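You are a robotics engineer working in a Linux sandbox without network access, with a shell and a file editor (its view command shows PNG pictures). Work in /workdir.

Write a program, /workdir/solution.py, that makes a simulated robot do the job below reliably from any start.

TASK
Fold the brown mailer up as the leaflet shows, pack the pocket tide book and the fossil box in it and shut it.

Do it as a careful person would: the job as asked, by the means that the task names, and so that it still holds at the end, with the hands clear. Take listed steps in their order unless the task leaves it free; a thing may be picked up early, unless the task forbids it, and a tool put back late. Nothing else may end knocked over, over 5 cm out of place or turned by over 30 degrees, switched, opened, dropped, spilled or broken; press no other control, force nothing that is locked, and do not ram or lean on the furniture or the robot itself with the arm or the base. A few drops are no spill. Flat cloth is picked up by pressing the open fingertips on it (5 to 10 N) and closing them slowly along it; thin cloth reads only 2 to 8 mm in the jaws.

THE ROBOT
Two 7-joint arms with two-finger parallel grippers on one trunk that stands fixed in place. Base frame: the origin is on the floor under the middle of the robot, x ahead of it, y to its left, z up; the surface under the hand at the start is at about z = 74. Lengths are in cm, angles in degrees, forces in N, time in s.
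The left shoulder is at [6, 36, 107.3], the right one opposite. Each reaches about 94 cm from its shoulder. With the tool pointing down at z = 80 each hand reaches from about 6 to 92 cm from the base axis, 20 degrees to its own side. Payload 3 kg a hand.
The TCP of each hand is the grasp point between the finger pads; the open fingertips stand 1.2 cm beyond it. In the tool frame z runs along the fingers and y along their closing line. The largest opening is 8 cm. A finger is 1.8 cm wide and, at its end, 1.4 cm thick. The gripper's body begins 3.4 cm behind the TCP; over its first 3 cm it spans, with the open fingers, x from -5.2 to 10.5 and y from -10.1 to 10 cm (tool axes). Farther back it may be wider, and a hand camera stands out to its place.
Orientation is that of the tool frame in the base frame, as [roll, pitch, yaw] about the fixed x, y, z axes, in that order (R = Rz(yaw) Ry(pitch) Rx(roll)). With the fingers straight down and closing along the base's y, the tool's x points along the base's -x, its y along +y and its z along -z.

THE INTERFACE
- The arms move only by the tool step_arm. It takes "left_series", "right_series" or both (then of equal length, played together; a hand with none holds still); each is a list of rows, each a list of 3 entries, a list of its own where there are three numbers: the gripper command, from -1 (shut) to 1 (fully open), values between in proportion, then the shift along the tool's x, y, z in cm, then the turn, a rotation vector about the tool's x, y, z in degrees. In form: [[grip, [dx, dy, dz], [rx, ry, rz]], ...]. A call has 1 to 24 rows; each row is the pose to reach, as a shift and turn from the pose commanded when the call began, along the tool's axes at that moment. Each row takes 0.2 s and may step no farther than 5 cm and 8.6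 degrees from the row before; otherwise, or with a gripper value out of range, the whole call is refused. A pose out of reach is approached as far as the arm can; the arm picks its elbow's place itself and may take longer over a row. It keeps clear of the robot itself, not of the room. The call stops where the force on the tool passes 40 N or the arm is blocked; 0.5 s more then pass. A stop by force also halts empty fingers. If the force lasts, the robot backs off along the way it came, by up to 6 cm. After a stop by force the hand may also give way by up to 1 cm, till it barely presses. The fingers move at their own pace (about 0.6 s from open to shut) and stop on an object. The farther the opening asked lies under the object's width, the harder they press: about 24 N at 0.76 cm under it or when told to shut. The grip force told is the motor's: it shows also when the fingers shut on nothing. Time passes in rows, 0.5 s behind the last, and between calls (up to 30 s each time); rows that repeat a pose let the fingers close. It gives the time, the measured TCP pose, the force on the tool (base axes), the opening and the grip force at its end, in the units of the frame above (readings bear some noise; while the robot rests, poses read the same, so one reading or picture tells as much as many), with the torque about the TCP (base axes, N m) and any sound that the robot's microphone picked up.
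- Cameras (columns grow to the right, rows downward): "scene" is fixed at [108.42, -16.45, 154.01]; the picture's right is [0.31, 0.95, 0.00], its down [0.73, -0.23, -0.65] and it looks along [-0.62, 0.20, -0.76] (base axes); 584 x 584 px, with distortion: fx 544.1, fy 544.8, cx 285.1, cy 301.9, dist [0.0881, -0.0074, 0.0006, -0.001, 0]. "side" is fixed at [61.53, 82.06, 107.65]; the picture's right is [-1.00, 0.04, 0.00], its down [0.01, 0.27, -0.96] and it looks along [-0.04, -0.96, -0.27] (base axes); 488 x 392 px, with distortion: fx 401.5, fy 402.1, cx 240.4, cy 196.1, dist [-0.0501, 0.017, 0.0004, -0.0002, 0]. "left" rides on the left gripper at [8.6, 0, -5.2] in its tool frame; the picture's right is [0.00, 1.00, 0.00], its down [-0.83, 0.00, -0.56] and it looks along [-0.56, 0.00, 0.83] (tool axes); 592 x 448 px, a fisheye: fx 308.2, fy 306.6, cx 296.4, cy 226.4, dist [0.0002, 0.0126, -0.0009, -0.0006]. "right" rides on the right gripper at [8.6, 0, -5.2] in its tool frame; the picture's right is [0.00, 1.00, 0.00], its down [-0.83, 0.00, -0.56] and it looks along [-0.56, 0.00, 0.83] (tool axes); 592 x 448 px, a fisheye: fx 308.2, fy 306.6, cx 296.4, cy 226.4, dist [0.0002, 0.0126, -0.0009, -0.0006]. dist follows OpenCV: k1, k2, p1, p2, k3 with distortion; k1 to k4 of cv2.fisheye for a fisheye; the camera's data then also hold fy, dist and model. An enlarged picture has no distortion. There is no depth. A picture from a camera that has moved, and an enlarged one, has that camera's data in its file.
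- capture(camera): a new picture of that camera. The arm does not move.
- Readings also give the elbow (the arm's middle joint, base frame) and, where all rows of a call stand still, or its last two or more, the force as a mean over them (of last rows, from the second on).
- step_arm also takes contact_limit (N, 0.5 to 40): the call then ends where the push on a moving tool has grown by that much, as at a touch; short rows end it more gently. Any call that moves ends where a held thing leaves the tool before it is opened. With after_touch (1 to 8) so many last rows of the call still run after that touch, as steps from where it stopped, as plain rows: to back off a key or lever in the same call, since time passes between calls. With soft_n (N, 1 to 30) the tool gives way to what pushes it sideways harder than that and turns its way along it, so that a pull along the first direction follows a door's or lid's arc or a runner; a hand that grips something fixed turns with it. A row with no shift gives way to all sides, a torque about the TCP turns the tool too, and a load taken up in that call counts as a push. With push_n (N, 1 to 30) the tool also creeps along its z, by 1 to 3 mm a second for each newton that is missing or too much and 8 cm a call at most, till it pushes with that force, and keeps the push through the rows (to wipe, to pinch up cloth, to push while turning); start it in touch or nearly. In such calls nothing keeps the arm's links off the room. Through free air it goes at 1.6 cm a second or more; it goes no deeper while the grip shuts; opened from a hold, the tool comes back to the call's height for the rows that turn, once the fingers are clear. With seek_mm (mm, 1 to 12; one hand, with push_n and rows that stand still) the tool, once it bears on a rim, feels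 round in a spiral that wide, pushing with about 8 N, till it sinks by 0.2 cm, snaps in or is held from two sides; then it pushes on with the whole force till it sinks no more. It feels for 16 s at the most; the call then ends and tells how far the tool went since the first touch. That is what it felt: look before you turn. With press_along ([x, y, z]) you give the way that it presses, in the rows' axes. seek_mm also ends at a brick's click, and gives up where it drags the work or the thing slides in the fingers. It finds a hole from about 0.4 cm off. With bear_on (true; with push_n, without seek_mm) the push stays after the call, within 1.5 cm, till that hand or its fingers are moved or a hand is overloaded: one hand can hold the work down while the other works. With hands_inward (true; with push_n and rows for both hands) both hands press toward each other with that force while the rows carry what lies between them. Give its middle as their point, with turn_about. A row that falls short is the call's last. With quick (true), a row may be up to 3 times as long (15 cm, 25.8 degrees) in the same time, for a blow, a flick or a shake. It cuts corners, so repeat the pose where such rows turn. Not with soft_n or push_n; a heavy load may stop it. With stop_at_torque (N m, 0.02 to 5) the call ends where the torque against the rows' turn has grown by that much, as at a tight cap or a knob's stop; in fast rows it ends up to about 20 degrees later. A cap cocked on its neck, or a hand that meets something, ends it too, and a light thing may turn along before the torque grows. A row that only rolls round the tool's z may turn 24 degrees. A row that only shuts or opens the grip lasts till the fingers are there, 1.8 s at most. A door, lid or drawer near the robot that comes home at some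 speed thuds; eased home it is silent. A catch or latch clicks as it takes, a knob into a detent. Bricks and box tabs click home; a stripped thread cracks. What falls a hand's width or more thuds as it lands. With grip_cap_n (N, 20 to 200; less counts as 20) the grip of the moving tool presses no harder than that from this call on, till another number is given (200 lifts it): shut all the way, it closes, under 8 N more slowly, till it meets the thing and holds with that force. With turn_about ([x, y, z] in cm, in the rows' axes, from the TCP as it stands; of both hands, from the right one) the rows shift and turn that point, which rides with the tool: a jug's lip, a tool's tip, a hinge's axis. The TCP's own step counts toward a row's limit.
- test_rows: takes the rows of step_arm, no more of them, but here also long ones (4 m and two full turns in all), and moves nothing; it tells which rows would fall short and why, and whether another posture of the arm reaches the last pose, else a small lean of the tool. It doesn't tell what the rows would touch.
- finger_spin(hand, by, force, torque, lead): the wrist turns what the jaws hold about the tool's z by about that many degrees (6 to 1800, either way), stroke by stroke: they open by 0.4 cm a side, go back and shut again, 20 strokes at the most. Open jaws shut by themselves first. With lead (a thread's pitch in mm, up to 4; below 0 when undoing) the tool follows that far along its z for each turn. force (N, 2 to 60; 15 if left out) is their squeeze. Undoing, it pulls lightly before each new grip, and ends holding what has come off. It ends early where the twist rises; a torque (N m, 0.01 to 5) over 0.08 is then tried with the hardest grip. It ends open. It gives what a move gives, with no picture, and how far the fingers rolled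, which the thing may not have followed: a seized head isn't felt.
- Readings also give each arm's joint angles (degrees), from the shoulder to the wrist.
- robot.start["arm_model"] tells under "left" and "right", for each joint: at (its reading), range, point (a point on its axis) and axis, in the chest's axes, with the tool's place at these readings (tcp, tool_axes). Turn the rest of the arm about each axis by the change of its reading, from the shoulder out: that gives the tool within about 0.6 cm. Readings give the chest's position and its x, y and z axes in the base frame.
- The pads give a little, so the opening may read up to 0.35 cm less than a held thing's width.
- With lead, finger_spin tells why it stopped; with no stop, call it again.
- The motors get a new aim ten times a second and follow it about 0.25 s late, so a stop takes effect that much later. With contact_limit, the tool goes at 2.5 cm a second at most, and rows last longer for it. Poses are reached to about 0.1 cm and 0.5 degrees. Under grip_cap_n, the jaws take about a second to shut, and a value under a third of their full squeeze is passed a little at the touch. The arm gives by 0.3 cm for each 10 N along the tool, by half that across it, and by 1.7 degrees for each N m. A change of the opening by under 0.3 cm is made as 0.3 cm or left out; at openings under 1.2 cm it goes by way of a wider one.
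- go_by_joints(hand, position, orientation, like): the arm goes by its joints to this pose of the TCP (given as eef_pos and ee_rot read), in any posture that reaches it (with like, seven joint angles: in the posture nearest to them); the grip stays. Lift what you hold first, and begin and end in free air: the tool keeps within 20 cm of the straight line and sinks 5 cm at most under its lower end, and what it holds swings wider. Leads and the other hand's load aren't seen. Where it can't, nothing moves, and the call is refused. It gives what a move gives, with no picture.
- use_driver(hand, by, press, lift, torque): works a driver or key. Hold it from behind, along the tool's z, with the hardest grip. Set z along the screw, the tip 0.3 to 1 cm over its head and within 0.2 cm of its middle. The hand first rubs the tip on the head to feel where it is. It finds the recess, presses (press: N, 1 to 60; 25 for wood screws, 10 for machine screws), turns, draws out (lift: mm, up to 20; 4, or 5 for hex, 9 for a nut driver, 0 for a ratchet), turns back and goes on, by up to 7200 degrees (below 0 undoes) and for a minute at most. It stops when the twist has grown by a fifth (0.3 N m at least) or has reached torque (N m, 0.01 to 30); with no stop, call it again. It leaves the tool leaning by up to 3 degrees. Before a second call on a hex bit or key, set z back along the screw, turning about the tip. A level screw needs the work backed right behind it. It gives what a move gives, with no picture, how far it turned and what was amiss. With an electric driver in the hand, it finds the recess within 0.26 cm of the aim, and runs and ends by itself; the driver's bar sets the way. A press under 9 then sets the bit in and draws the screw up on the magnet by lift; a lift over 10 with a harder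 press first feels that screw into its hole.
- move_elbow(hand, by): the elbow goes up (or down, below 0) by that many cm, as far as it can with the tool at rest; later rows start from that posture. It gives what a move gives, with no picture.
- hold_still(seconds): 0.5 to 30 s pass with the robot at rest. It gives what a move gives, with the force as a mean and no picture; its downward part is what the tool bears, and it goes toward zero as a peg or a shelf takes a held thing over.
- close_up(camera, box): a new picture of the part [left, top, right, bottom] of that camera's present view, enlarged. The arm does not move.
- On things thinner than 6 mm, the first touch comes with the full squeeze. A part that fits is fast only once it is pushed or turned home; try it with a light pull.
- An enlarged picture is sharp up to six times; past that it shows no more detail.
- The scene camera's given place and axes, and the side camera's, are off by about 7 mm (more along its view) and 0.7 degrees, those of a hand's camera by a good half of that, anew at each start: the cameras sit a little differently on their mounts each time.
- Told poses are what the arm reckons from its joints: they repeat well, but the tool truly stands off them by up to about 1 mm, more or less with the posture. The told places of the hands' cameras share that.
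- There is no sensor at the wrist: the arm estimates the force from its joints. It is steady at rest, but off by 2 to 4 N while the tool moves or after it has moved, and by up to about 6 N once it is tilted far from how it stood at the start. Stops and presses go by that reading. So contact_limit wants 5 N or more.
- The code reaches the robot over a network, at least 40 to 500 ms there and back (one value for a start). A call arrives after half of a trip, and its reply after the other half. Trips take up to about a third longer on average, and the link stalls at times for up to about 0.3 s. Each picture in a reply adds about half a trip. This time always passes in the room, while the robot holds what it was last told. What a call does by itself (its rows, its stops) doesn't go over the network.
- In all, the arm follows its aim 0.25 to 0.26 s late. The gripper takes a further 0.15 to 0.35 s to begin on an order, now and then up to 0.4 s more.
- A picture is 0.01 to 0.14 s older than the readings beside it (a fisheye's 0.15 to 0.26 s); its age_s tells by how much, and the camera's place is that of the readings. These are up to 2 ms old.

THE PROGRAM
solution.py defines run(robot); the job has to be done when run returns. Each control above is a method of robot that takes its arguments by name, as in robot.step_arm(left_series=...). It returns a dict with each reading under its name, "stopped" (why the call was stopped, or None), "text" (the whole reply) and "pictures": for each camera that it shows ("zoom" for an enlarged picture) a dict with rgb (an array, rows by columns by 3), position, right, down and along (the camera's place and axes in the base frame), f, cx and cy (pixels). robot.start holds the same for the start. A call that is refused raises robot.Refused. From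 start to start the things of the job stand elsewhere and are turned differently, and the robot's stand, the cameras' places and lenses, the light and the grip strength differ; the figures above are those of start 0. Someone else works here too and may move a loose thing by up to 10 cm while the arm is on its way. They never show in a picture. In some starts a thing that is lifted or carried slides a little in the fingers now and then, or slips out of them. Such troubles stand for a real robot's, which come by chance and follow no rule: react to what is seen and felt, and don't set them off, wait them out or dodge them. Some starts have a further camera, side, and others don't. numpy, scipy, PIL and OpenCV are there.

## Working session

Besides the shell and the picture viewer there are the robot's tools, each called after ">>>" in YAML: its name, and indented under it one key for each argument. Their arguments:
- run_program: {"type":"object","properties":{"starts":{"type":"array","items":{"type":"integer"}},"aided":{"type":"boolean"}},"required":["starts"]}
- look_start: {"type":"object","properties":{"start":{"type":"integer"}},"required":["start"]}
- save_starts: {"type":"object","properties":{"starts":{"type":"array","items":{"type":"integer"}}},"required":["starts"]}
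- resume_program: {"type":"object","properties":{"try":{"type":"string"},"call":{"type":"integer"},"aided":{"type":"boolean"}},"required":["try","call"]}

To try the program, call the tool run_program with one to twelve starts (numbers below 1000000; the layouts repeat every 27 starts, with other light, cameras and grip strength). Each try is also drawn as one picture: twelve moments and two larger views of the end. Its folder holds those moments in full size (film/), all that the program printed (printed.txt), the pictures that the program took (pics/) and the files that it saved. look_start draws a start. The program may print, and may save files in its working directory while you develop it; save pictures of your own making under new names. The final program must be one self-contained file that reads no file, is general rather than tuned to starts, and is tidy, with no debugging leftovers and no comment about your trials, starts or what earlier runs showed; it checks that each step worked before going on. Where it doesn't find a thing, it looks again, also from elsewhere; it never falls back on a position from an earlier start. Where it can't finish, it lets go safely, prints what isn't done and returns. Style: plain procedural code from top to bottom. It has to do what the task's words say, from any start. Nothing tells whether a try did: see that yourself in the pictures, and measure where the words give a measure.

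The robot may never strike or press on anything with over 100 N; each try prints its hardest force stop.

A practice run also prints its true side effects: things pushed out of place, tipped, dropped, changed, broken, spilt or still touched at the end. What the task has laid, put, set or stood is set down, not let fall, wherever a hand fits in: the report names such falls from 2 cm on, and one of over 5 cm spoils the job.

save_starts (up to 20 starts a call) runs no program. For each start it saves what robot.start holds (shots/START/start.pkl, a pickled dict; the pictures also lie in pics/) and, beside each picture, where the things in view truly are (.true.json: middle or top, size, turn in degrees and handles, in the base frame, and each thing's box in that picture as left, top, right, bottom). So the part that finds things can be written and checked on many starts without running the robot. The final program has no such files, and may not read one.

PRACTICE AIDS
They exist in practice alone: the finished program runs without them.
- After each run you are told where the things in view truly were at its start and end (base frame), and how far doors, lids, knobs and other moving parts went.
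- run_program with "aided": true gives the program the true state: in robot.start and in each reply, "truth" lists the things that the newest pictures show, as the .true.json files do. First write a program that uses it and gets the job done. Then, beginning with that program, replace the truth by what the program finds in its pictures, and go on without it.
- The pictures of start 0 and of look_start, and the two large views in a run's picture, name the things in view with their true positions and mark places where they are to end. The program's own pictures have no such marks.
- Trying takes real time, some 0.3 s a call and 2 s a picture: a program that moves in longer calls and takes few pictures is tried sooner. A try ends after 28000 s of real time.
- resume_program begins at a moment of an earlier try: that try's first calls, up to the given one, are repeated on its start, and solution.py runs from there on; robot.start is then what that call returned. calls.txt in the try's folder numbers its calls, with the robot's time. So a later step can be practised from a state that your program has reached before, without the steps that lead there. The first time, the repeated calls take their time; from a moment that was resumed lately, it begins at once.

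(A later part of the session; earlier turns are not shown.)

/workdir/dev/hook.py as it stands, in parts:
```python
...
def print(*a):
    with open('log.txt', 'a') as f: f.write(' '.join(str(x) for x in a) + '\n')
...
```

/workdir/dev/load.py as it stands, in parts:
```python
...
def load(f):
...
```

```bash
cd /workdir && python3 sm.py 072 150 | grep -n -i -A6 'shut the lid' | cut -c1-170; cat dev/vv.py; ls runs/072_start3 | tail -12; ls runs/072_start3/film
```

```text
12:> shut the lid c459 t=977
13-DONE 1022.5
14-  worst [0.28, 0.22, 1.0] lowest q 0.61 slides 4
15-== runs/072_start2
16-  [0 t28 cal] (53.9,5.7,-121) e(0.00,-0.09,0.3)  q0.93
17-> lock the left side c259 t=572
18-  !! c265 stopped in row 3 (left hand): the held thing left the tool; the commanded pose is now the measured one
19:> shut the lid c437 t=936
20-  !! c444 stopped in row 21 (right hand): the held thing left the tool; the commanded pose is now the measured one
21-DONE 982.2
22-  worst [0.24, 0.25, 0.9] lowest q 0.64 slides 2
23-== runs/072_start3
24-  [0 t32 cal] (70.6,2.2,84) e(-0.17,0.13,0.2)  q0.98
25-> set the back wall upright c172 t=377
--
32:> shut the lid c486 t=1132
33-  !! c493 stopped in row 16 (right hand): the held thing left the tool; the commanded pose is now the measured one
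34-  !! c494 stopped in row 8 (right hand): the held thing left the tool; the commanded pose is now the measured one
35:AGAIN > shut the lid c502 t=1181
36-  [57 t1186 l] (50.6,0.5,-90) e(0.01,0.10,0.5) lid=91(-6) tuck=88(-6) q0.89
37-DONE 1225.2
38-  worst [0.18, 0.21, 0.8] lowest q 0.64 slides 6
39-== runs/072_start4
40-  [0 t27 cal] (48.2,1.3,-86) e(0.14,0.08,0.3)  q0.99
41-> fold the right back ear in c178 t=346
--
43:> shut the lid c436 t=853
44-DONE 893.9
45-  worst [0.15, 0.41, 0.7] lowest q 0.69 slides 2
import sys; sys.path.insert(0,'dev')
from load import *
ims=[]
for a in sys.argv[1:]:
    run,n=a.split(':'); d=load(glob.glob(f'runs/{run}/v{int(n):03d}_*.pkl')[0]); T={**d['box'],**d['T']}
    for v in d['views'][-2:]:
        im=draw(v,[d['box'],T],3); c=project(v,T,S.placed(S.FACES,S.room_frames(T))[0]); m=((c.min(0)+c.max(0))/2*3).astype(int)
        x0=np.clip(m[0]-320,0,im.shape[1]-640); y0=np.clip(m[1]-300,0,im.shape[0]-600); ims.append(im[y0:y0+600,x0:x0+640])
while len(ims)%2: ims.append(ims[0]*0)
cv2.imwrite('tmp/vv.png',np.vstack([np.hstack(ims[i:i+2]) for i in range(0,len(ims),2)]))
v047_look.pkl
v048_look.pkl
v049_look.pkl
v050_look.pkl
v051_look.pkl
v052_look.pkl
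v053_look.pkl
v054_look.pkl
v055_look.pkl
v056_look.pkl
v057_look.pkl
v058_look.pkl
00_0s.png
01_37s.png
02_77s.png
03_141s.png
04_202s.png
05_282s.png
06_408s.png
07_568s.png
08_746s.png
09_922s.png
10_1076s.png
11_1227s.png
```

```bash
cd /workdir && python3 dev/vv.py 072_start3:56 072_start3:57 072_start3:58 && grep -n 'lid=' runs/072_start*/log.txt | cut -c1-200
```

```text
runs/072_start3/log.txt:116:  [57 t1186 l] (50.6,0.5,-90) e(0.01,0.10,0.5) lid=91(-6) tuck=88(-6) q0.89
runs/072_start4/log.txt:16:  [6 t114 l] (47.3,1.3,-90) e(0.04,0.01,-0.4) lid=0(-4) q1.00
runs/072_start4/log.txt:20:  [8 t152 l] (48.3,1.4,-92) e(0.08,-0.03,-0.2) lid=0(-4) q0.98
runs/072_start4/log.txt:24:  [10 t183 l] (48.3,1.4,-92) e(0.04,0.04,-0.3) lid=1(-4) q0.99
```

View /workdir/tmp/vv.png

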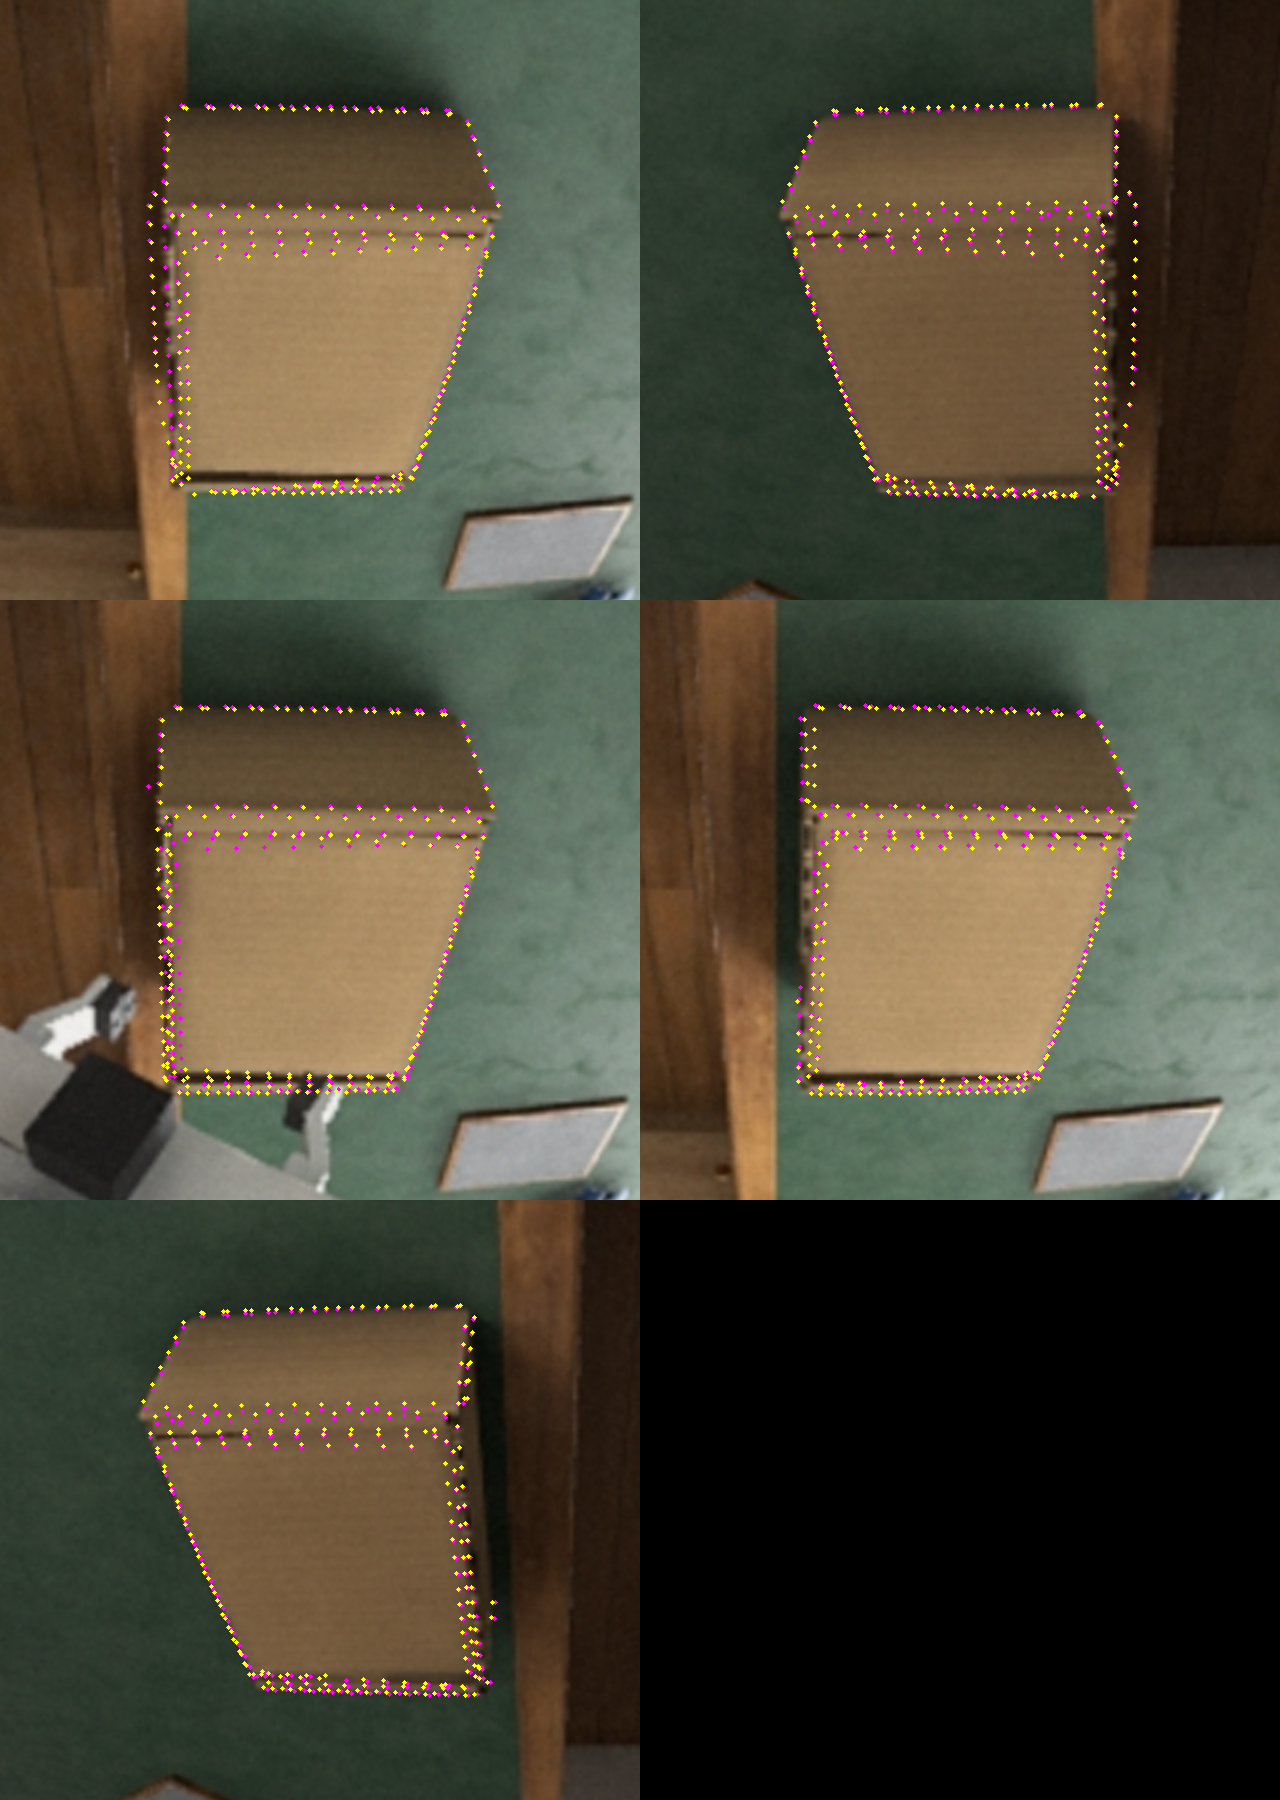

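```bash
cd /workdir && tail -12 runs/072_start3/log.txt | cut -c1-200; tail -4 runs/072_start1/log.txt | cut -c1-200; cat dev/load.py; cat dev/sc.py
```

```text
> crease the tuck flap c472 t=1099
  gbj c483 l dt4.5 [  3.  36. 140.] [ 14.  61. 126.] [-89.  58. 109. 147. -48.  60. -35.] [-0.05  0.03  0.01]
  [54 t1130 lr] (51.9,0.6,-90) e(-0.00,-0.00,-0.1) tuck=15(-0) q0.90
> shut the lid c486 t=1132
  [55 t1136 l] (51.9,0.6,-90) e(-0.04,-0.01,0.1)  q0.91
  !! c493 stopped in row 16 (right hand): the held thing left the tool; the commanded pose is now the measured one
  !! c494 stopped in row 8 (right hand): the held thing left the tool; the commanded pose is now the measured one
  [56 t1180 lr] (50.6,0.5,-90) e(-0.03,0.12,0.3)  q0.78
> shut the lid c502 t=1181
  [57 t1186 l] (50.6,0.5,-90) e(0.01,0.10,0.5) lid=91(-6) tuck=88(-6) q0.89
  [58 t1224 lr] (52.4,0.6,-90) e(-0.06,0.12,0.7)  q0.83
DONE 1225.2
> shut the lid c459 t=977
  [53 t981 l] (49.9,0.0,-92) e(-0.25,-0.00,0.2)  q0.91
  [54 t1021 lr] (48.8,0.1,-92) e(-0.25,-0.02,0.2)  q0.88
DONE 1022.5
import sys,pickle,glob,types,time,numpy as np,cv2
np.set_printoptions(precision=2,suppress=True,linewidth=200)
S=types.ModuleType('S'); exec(compile(''.join(open(f).read() for f in sorted(glob.glob('/workdir/src/*.py'))),'src','exec'),S.__dict__)
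def short(n):
    n = n.replace('brown mailer ', '').replace(' wall', '').replace('lid wing', 'wing').replace(' flap', '')
    return 'floor' if n == 'brown mailer' else n
def load(f):
    d=pickle.load(open(f,'rb'))
    d['views']=[S.prepare(h,{**p,'rgb':cv2.imdecode(p['rgb'],1)}) for h,p in d['pics']]
    st={}
    for n,t in d['truth'].items():
        if 'since' in d and t['clock']<d['since']: continue
        if 'now' in t: st[short(n)]=t['now']
        if n=='brown mailer':
            c=np.array(t['centre'])-S.turn(S.Z,t['yaw'])@S.V*5.65*(1-S.cos(t['tilt'])); st.update(x=c[0],y=c[1],yaw=t['yaw'],floor=t['tilt'])
    d['T']=st; return d
def project(view,state,pts):
    eye,axes=S.camera(view,state); P=view['picture']; x,y,z=axes@(pts.reshape(-1,3)-eye).T
    r=np.hypot(x,y)+1e-9; a=np.arctan2(r,z); s=a*np.polyval([*P['dist'][::-1],1],a**2)/r
    return np.stack([P['cx']+P['f']*s*x,P['cy']+P['fy']*s*y],1)
def draw(view,states,k=2,cols=((255,0,255),(0,255,255),(255,255,0))):
    im=cv2.resize(np.ascontiguousarray(view['picture']['rgb'][...,::-1]),None,fx=k,fy=k,interpolation=cv2.INTER_CUBIC)
    for st,c in zip(states,cols):
        for p in project(view,st,S.visible_edges(view,st)[1]): cv2.circle(im,tuple(int(round(v)) for v in (p+.5)*k-.5),1 if k<2 else 2,c,-1)
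    return im
import sys; sys.path.insert(0,'dev')
from load import *
run,n=sys.argv[1].split(':'); name=sys.argv[2]; d=load(glob.glob(f'runs/{run}/v{int(n):03d}_*.pkl')[0]); T={**d['box'],**d['T']}; names=list(S.PANELS)
T=S.refine(d['views'],T,{'x':.8,'y':.8,'yaw':2},(.5,.3))
for a in T[name]+np.arange(-15,22,3):
    st={**T,name:a}; o={}
    for v in d['views']:
        s,_,_,c=S.find_edges(v,st,.22)
        for i in set(s[:,6].astype(int)): o[names[i]]=np.add(o.get(names[i],0),[(s[:,6]==i).sum(),(c[s[:,6]==i]-.3).sum()])
    print('%.0f %.1f'%(a,S.agreement(d['views'],st)[0]),{k:'%d:%.1f'%tuple(v) for k,v in o.items() if name in k or k=='floor'})
```

```bash
cd /workdir && cat > tmp/q.py <<'E'
import sys; sys.path.insert(0,'dev')
from load import *
for f in sorted(glob.glob('runs/072_start3/v05[5-8]*'))+[sorted(glob.glob(f'runs/{r}/v0*'))[-1] for r in ('072_start1','072_start2','072_start4','065_start0','065_start7')]:
    d=load(f); ks=['front','back','lid','tuck','left wing','right wing']
    print(f,{k:round(d['box'][k]) for k in ks},'T',{k:round(d['T'][k]) for k in ks if k in d['T']})
E
python3 tmp/q.py
```

```text
runs/072_start3/v055_look.pkl {'front': 90, 'back': 89, 'lid': 0, 'tuck': 15, 'left wing': 91, 'right wing': 90} T {'back': 90, 'lid': 1, 'tuck': 15, 'left wing': 92, 'right wing': 92}
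runs/072_start3/v056_look.pkl {'front': 91, 'back': 91, 'lid': 85, 'tuck': 82, 'left wing': 91, 'right wing': 90} T {'left wing': 92, 'right wing': 92}
runs/072_start3/v057_look.pkl {'front': 91, 'back': 92, 'lid': 86, 'tuck': 82, 'left wing': 91, 'right wing': 90} T {'front': 89, 'lid': 91, 'tuck': 88, 'left wing': 92, 'right wing': 92}
runs/072_start3/v058_look.pkl {'front': 89, 'back': 91, 'lid': 87, 'tuck': 88, 'left wing': 91, 'right wing': 90} T {'left wing': 92, 'right wing': 92}
runs/072_start1/v054_look.pkl {'front': 91, 'back': 91, 'lid': 88, 'tuck': 87, 'left wing': 92, 'right wing': 89} T {'left wing': 92, 'right wing': 92}
runs/072_start2/v052_look.pkl {'front': 91, 'back': 90, 'lid': 85, 'tuck': 82, 'left wing': 90, 'right wing': 92} T {'left wing': 93, 'right wing': 92}
runs/072_start4/v052_look.pkl {'front': 91, 'back': 91, 'lid': 86, 'tuck': 85, 'left wing': 88, 'right wing': 89} T {'left wing': 91, 'right wing': 91}
runs/065_start0/v053_look.pkl {'front': 90, 'back': 91, 'lid': 92, 'tuck': 77, 'left wing': 91, 'right wing': 91} T {'left wing': 92, 'right wing': 92}
runs/065_start7/v051_look.pkl {'front': 91, 'back': 91, 'lid': 86, 'tuck': 82, 'left wing': 90, 'right wing': 90} T {'left wing': 91, 'right wing': 92}
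```

```bash
cd /workdir && cat dev/j2.py; python3 dev/j2.py 072_start3 488 500 r; python3 dev/j2.py 072_start1 464 472 r;  python3 dev/j2.py 072_start4 441 450 r
```

```text
import sys; sys.path.insert(0,'dev')
from load import *
run,a,b,h=sys.argv[1],int(sys.argv[2]),int(sys.argv[3]),sys.argv[4]
st=[]
with open(f'runs/{run}/state.pkl','rb') as g:
    try:
        while 1: st.append(pickle.load(g))
    except EOFError: pass
W=[x for x in st if x['calls']<=a][-1]['G']['work']; S.work.update(W)
for l in open(f'runs/{run}/joints.txt'):
    r=eval(l)
    if a<=r[0]<=b:
        o=''
        for k in h:
            i=1 if k=='l' else 5; p=S.to_work((np.array(r[i]),np.eye(3),0))[0]
            o+=f' | {k} {p.round(2)} {np.round(r[i+2]).astype(int)} F{(np.array(r[i+3])@S.turn(S.Z,W["yaw"])).round().astype(int)}'
        print(r[0],o.replace('  ',' '))
490  | r [ 0.02 8.54 23.26] [-19 47 68 97 -46 69 -30] F[-3 0 4]
491  | r [-0.01 3.57 18.02] [-22 46 67 109 -49 61 -24] F[-2 2 4]
492  | r [-0.03 2.63 14.91] [-16 58 65 95 -36 77 -33] F[ 0 -1 2]
493  | r [-0.02 -1.88 11.83] [-20 43 62 122 -62 48 -9] F[-1 2 4]
494  | r [-0.01 -3.21 9.25] [-14 40 55 126 -77 40  6] F[-3 4 4]
495  | r [ 0.01 -5.26 7.38] [-18 47 58 123 -61 46 -9] F[1 2 6]
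496  | r [ 0.02 -5.23 7.1 ] [-17 47 58 123 -62 45 -8] F[ 0 0 18]
498  | r [ 0.03 -5.31 12.2 ] [-23 43 66 124 -55 50 -12] F[-1 0 -1]
499  | r [19.35 -6.94 27.06] [-89 53 110 147 -44 56 -36] F[-3 1 -1]
464  | r [-0.07 3.62 17.94] [-24 44 69 114 -49 58 -20] F[0 1 3]
465  | r [ 0.04 2.65 14.85] [-20 56 67 102 -37 74 -29] F[ 1 -1 5]
466  | r [ 0.03 -3.1  9.15] [-14 37 55 129 -77 40 10] F[-1 1 3]
467  | r [ 0.03 -5.27 7.35] [-19 46 60 127 -62 45 -4] F[-1 2 4]
468  | r [ 0.  -5.28 7.08] [-18 45 59 127 -63 44 -3] F[ 3 0 17]
470  | r [ 0.04 -5.31 12.23] [-24 42 67 128 -55 49 -8] F[-1 1 -1]
471  | r [19.23 -7.03 27.16] [-93 56 114 152 -46 57 -32] F[-2 1 -1]
441  | r [-0.05 3.53 17.92] [-22 43 69 114 -48 58 -18] F[0 0 4]
442  | r [ 0.03 2.62 14.87] [-19 55 67 103 -36 72 -27] F[0 3 2]
443  | r [ 0.06 -3.21 9.21] [-11 36 55 129 -76 40 13] F[0 2 6]
444  | r [ 0.07 -5.34 7.43] [-16 45 59 126 -61 45 -2] F[0 4 4]
445  | r [ 0.05 -5.33 7.04] [-15 45 58 126 -62 44 -1] F[ 4 0 17]
447  | r [ 0.1 -5.38 12.32] [-22 41 67 128 -54 48 -6] F[-1 1 -1]
448  | r [19.41 -6.11 27.14] [-91 56 114 153 -46 57 -29] F[-1 1 -2]
```

```bash
cd /workdir && grep -h -i 'click' runs/072_start*/log.txt runs/065_start*/log.txt | cut -c1-150; awk '{ if (length($0) > 100) n++ } END { print n, "lines > 100" }' src/*.py; python3 - <<'E'
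import json,glob
for s in range(14):
    f=sorted(glob.glob(f'shots/{s}/pics/*scene*.true.json'))[0]; d=json.load(open(f)); d=d if isinstance(d,list) else d.get('things',d)
    print(s,[(t['name'][:12],round(t['centre'][2],2)) for t in d if t['name'] in('brown mailer','fossil box','pocket tide book')],end='; ')
E
```

```text
  !! c293 heard: click, click
  !! c333 heard: click, click
  !! c269 heard: click, click
  !! c310 heard: click, click
  !! c317 heard: click, click
  !! c359 heard: click, click
  !! c269 heard: click, click
  !! c310 heard: click, click
  !! c280 heard: click, click
  !! c327 heard: click, click
  !! c258 heard: click, click
  !! c306 heard: click, click stopped in row 3 (right hand): the force on the tool passed its limit at 41 N (the readings are from after the stop); th
34 lines > 100
0 [('brown mailer', 74.1), ('pocket tide ', 75.6), ('fossil box', 75.6)]; 1 [('brown mailer', 74.1), ('pocket tide ', 75.6), ('fossil box', 75.6)]; 2 [('brown mailer', 74.1), ('pocket tide ', 75.6), ('fossil box', 75.6)]; 3 [('brown mailer', 74.1), ('pocket tide ', 75.6), ('fossil box', 75.6)]; 4 [('brown mailer', 74.1), ('pocket tide ', 75.6), ('fossil box', 75.6)]; 5 [('brown mailer', 74.1), ('pocket tide ', 75.6), ('fossil box', 75.6)]; 6 [('brown mailer', 74.1), ('pocket tide ', 75.6), ('fossil box', 75.6)]; 7 [('brown mailer', 74.1), ('pocket tide ', 75.6), ('fossil box', 75.6)]; 8 [('brown mailer', 74.1), ('pocket tide ', 75.6), ('fossil box', 75.6)]; 9 [('brown mailer', 74.1), ('pocket tide ', 75.6), ('fossil box', 75.6)]; 10 [('brown mailer', 74.1), ('pocket tide ', 75.6), ('fossil box', 75.6)]; 11 [('brown mailer', 74.1), ('pocket tide ', 75.6), ('fossil box', 75.6)]; 12 [('brown mailer', 74.1), ('pocket tide ', 75.6), ('fossil box', 75.6)]; 13 [('brown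 mailer', 74.1), ('pocket tide ', 75.6), ('fossil box', 75.6)]; 
```

```bash
cd /workdir && cat dev/ed.py; cat rep/grid.py | head -60; awk 'length($0) > 100 { print FILENAME ":" FNR }' src/*.py | tr '\n' ' '
```

```text
def edit(p,*pairs):
    s=open(p).read()
    for a,b in pairs:
        assert s.count(a)==1,(p,a,s.count(a)); s=s.replace(a,b)
    open(p,'w').write(s)
def between(p,a,b,new):
    s=open(p).read(); i=s.index(a); j=s.index(b,i) if b else len(s); open(p,'w').write(s[:i]+new+s[j:])
"""python3 rep/kin.py x y yaw : kinematics only (reach, arm clearance) through all the steps"""
import sys; sys.path[:0]=['/workdir/rep','/workdir/dev']
import arms,numpy as np
from load import S
from scipy.spatial.transform import Rotation as Rot
DOWN=np.diag([-1.,1,-1])
class K:
    def __init__(s):
        s.cmd={'left':(np.array([56.57,20.75,98.88]),DOWN),'right':(np.array([57.79,-16.18,103.24]),DOWN)}; s.g={'left':8,'right':8}; s.arm={h:arms.Arm(h) for h in s.cmd}; s.log=[]; s.worst=(99,); s.lims=set(); s.n=0; s.rows=0
    def reply(s):
        r={'stopped':None,'text':'','heard':'click click'}
        for h,(p,R) in s.cmd.items(): r[h+'_eef_pos']=p; r[h+'_ee_rot']=Rot.from_matrix(R).as_euler('xyz',degrees=True); r[h+'_finger_gap']=max(s.g[h],s.held); r[h+'_wrist_force']=[0,0,0]; r[h+'_grasp_force']=9
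        for h in s.cmd: r[h+'_joint angles']=np.degrees(s.arm[h].q); r[h+'_elbow']=s.arm[h].elbow()
        return r
    def go_by_joints(s,hand,position,orientation,like):
        s.cmd[hand]=(np.array(position),Rot.from_euler('xyz',orientation,degrees=True).as_matrix()); s.arm[hand].nearest(*s.cmd[hand],like); s.resets+=1; return s.reply()
    resets=0; held=0; margin=(99,''); q2=99; Refused=KeyError
    def hold_still(s,seconds): return s.reply()
    def step_arm(s,left_series=None,right_series=None,**kw):
        ser={h:v for h,v in(('left',left_series),('right',right_series)) if v}; c=dict(s.cmd); s.n+=1; clear=(99,); bad={}; lim={}
        for i in range(len(next(iter(ser.values())))):
            s.rows+=1
            for h,v in ser.items():
                p,R=c[h]; s.cmd[h]=(p+R@v[i][1],R@Rot.from_rotvec(v[i][2],degrees=True).as_matrix()); s.g[h]=4*v[i][0]+4
                e=s.arm[h].ik(*s.cmd[h]); a=s.arm[h]; m=np.degrees(np.minimum(a.q-a.lim[:,0],a.lim[:,1]-a.q))
                s.margin=min(s.margin,(m.min(),f'{h[0]}J{m.argmin()+1}c{s.n}')); s.q2=min(s.q2,np.degrees(a.q[1]))
                if e[0]>0.2 or e[1]>1: bad[h]=max(bad.get(h,0),*e)
            clear=min(clear,arms.gapbetween(s.arm['left'],s.arm['right'],True))
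        if clear[0]<s.worst[0]: s.worst=(*clear,s.n)
        s.lims|={f'{h[0]}J{j}' for h,j in lim.items()}
        s.log+=[f'c{s.n} reach {h} {e:.1f}' for h,e in bad.items()]
        return s.reply()

def chain(a):
    x,y,yaw,only=a; R=K(); out={}; S.link.update(robot=R,reply=R.reply()); S.aim.update({h:S.reading(h) for h in S.HANDS}); S.duty.update(left=None,right=None)
    S.box.update(dict.fromkeys(S.PANELS,0.0)); S.look=lambda *a,**k:0; S.photograph=lambda *h:[None]*len(h); S.box.update(x=x,y=y,yaw=yaw); S.follow_mailer(); S.home(*S.HANDS)
    def aim(name): S.duty[S.GOODS[name][0]]='working'; S.go(S.GOODS[name][0],S.over_goods(name,14,8))
    S.take_aim=aim; S.spot_goods=lambda *a:None; S.goods.update({'tide book':(66,30,20,.8),'fossil box':(60,-35,-15,.8)})
    def do(f,*a,held=0,**st):
        R.n=0; R.worst=(99,); R.held=held; R.log=[]; R.margin=(99,''); R.q2=99
        if not only or f in only: getattr(S,f)(*a); out[' '.join(map(str,[f,*a]))]=(R.margin,R.q2,R.worst,R.log)
        S.box.update({k.replace('_',' '):v for k,v in st.items()})
    do('raise_front',front=47); do('start_back',back=20); do('raise_back',back=45); do('overbend_front',front=89); do('overbend_back',back=91,left_front_ear=-14,right_front_ear=-14,left_back_ear=-23,right_back_ear=-23)
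    for h in S.HANDS:
        for e in('back','front'): do('fold_ear',h,e); S.box[e]=76
    S.box.update(back=70,front=74); S.box.update({k:90 for k in S.PANELS if 'ear' in k}); S.release('left')
    for e in('back','front'): do('right_wall',e); S.box[e]=89
    for h in S.HANDS: do('raise_side',h,held=.25); S.box[h+' outer']=47; do('roll_side',h,2,held=.25); S.box[h+' outer']=90
    for n in S.GOODS: do('pack',n,held=S.GOODS[n][2])
    for h in S.HANDS: do('fold_wing',h,held=.9)
    do('crease_tuck',held=.9,tuck=16); do('shut_lid'); return out
if __name__=='__main__':
    from multiprocessing import Pool
    only=sys.argv[1:]; P=[(47,0,-90),(47.5,5,-97),(47.5,-5,-83),(50,2,-94),(50,-4,-88),(53,6,-96),(53,-5,-84),(54.5,0,-90)]
    with Pool(2) as p: res=p.map(chain,[(*a,only) for a in P])
    for k in res[0]:
        print(k.ljust(22),'lim',' '.join('%3.0f%s'%(r[k][0][0],r[k][0][1][:3]) for r in res),'| q2 %.0f'%min(r[k][1] for r in res),'| arms %.1f %s~%s'%min(r[k][2] for r in res)[:3],*[f'P{i}:{r[k][3][-1]}' for i,r in enumerate(res) if r[k][3]])
src/20_vision.py:145 src/30_motion.py:98 src/40_survey.py:9 src/40_survey.py:106 src/40_survey.py:127 src/40_survey.py:162 src/40_survey.py:193 src/40_survey.py:203 src/50_fold.py:28 src/50_fold.py:31 src/50_fold.py:82 src/50_fold.py:107 src/50_fold.py:120 src/50_fold.py:133 src/50_fold.py:152 src/50_fold.py:171 src/50_fold.py:175 src/50_fold.py:177 src/50_fold.py:182 src/50_fold.py:206 src/50_fold.py:269 src/50_fold.py:274 src/50_fold.py:310 src/60_pack.py:12 src/60_pack.py:24 src/60_pack.py:26 src/60_pack.py:48 src/60_pack.py:134 src/60_pack.py:139 src/60_pack.py:159 src/60_pack.py:184 src/60_pack.py:197 src/70_run.py:44 src/70_run.py:64 
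```

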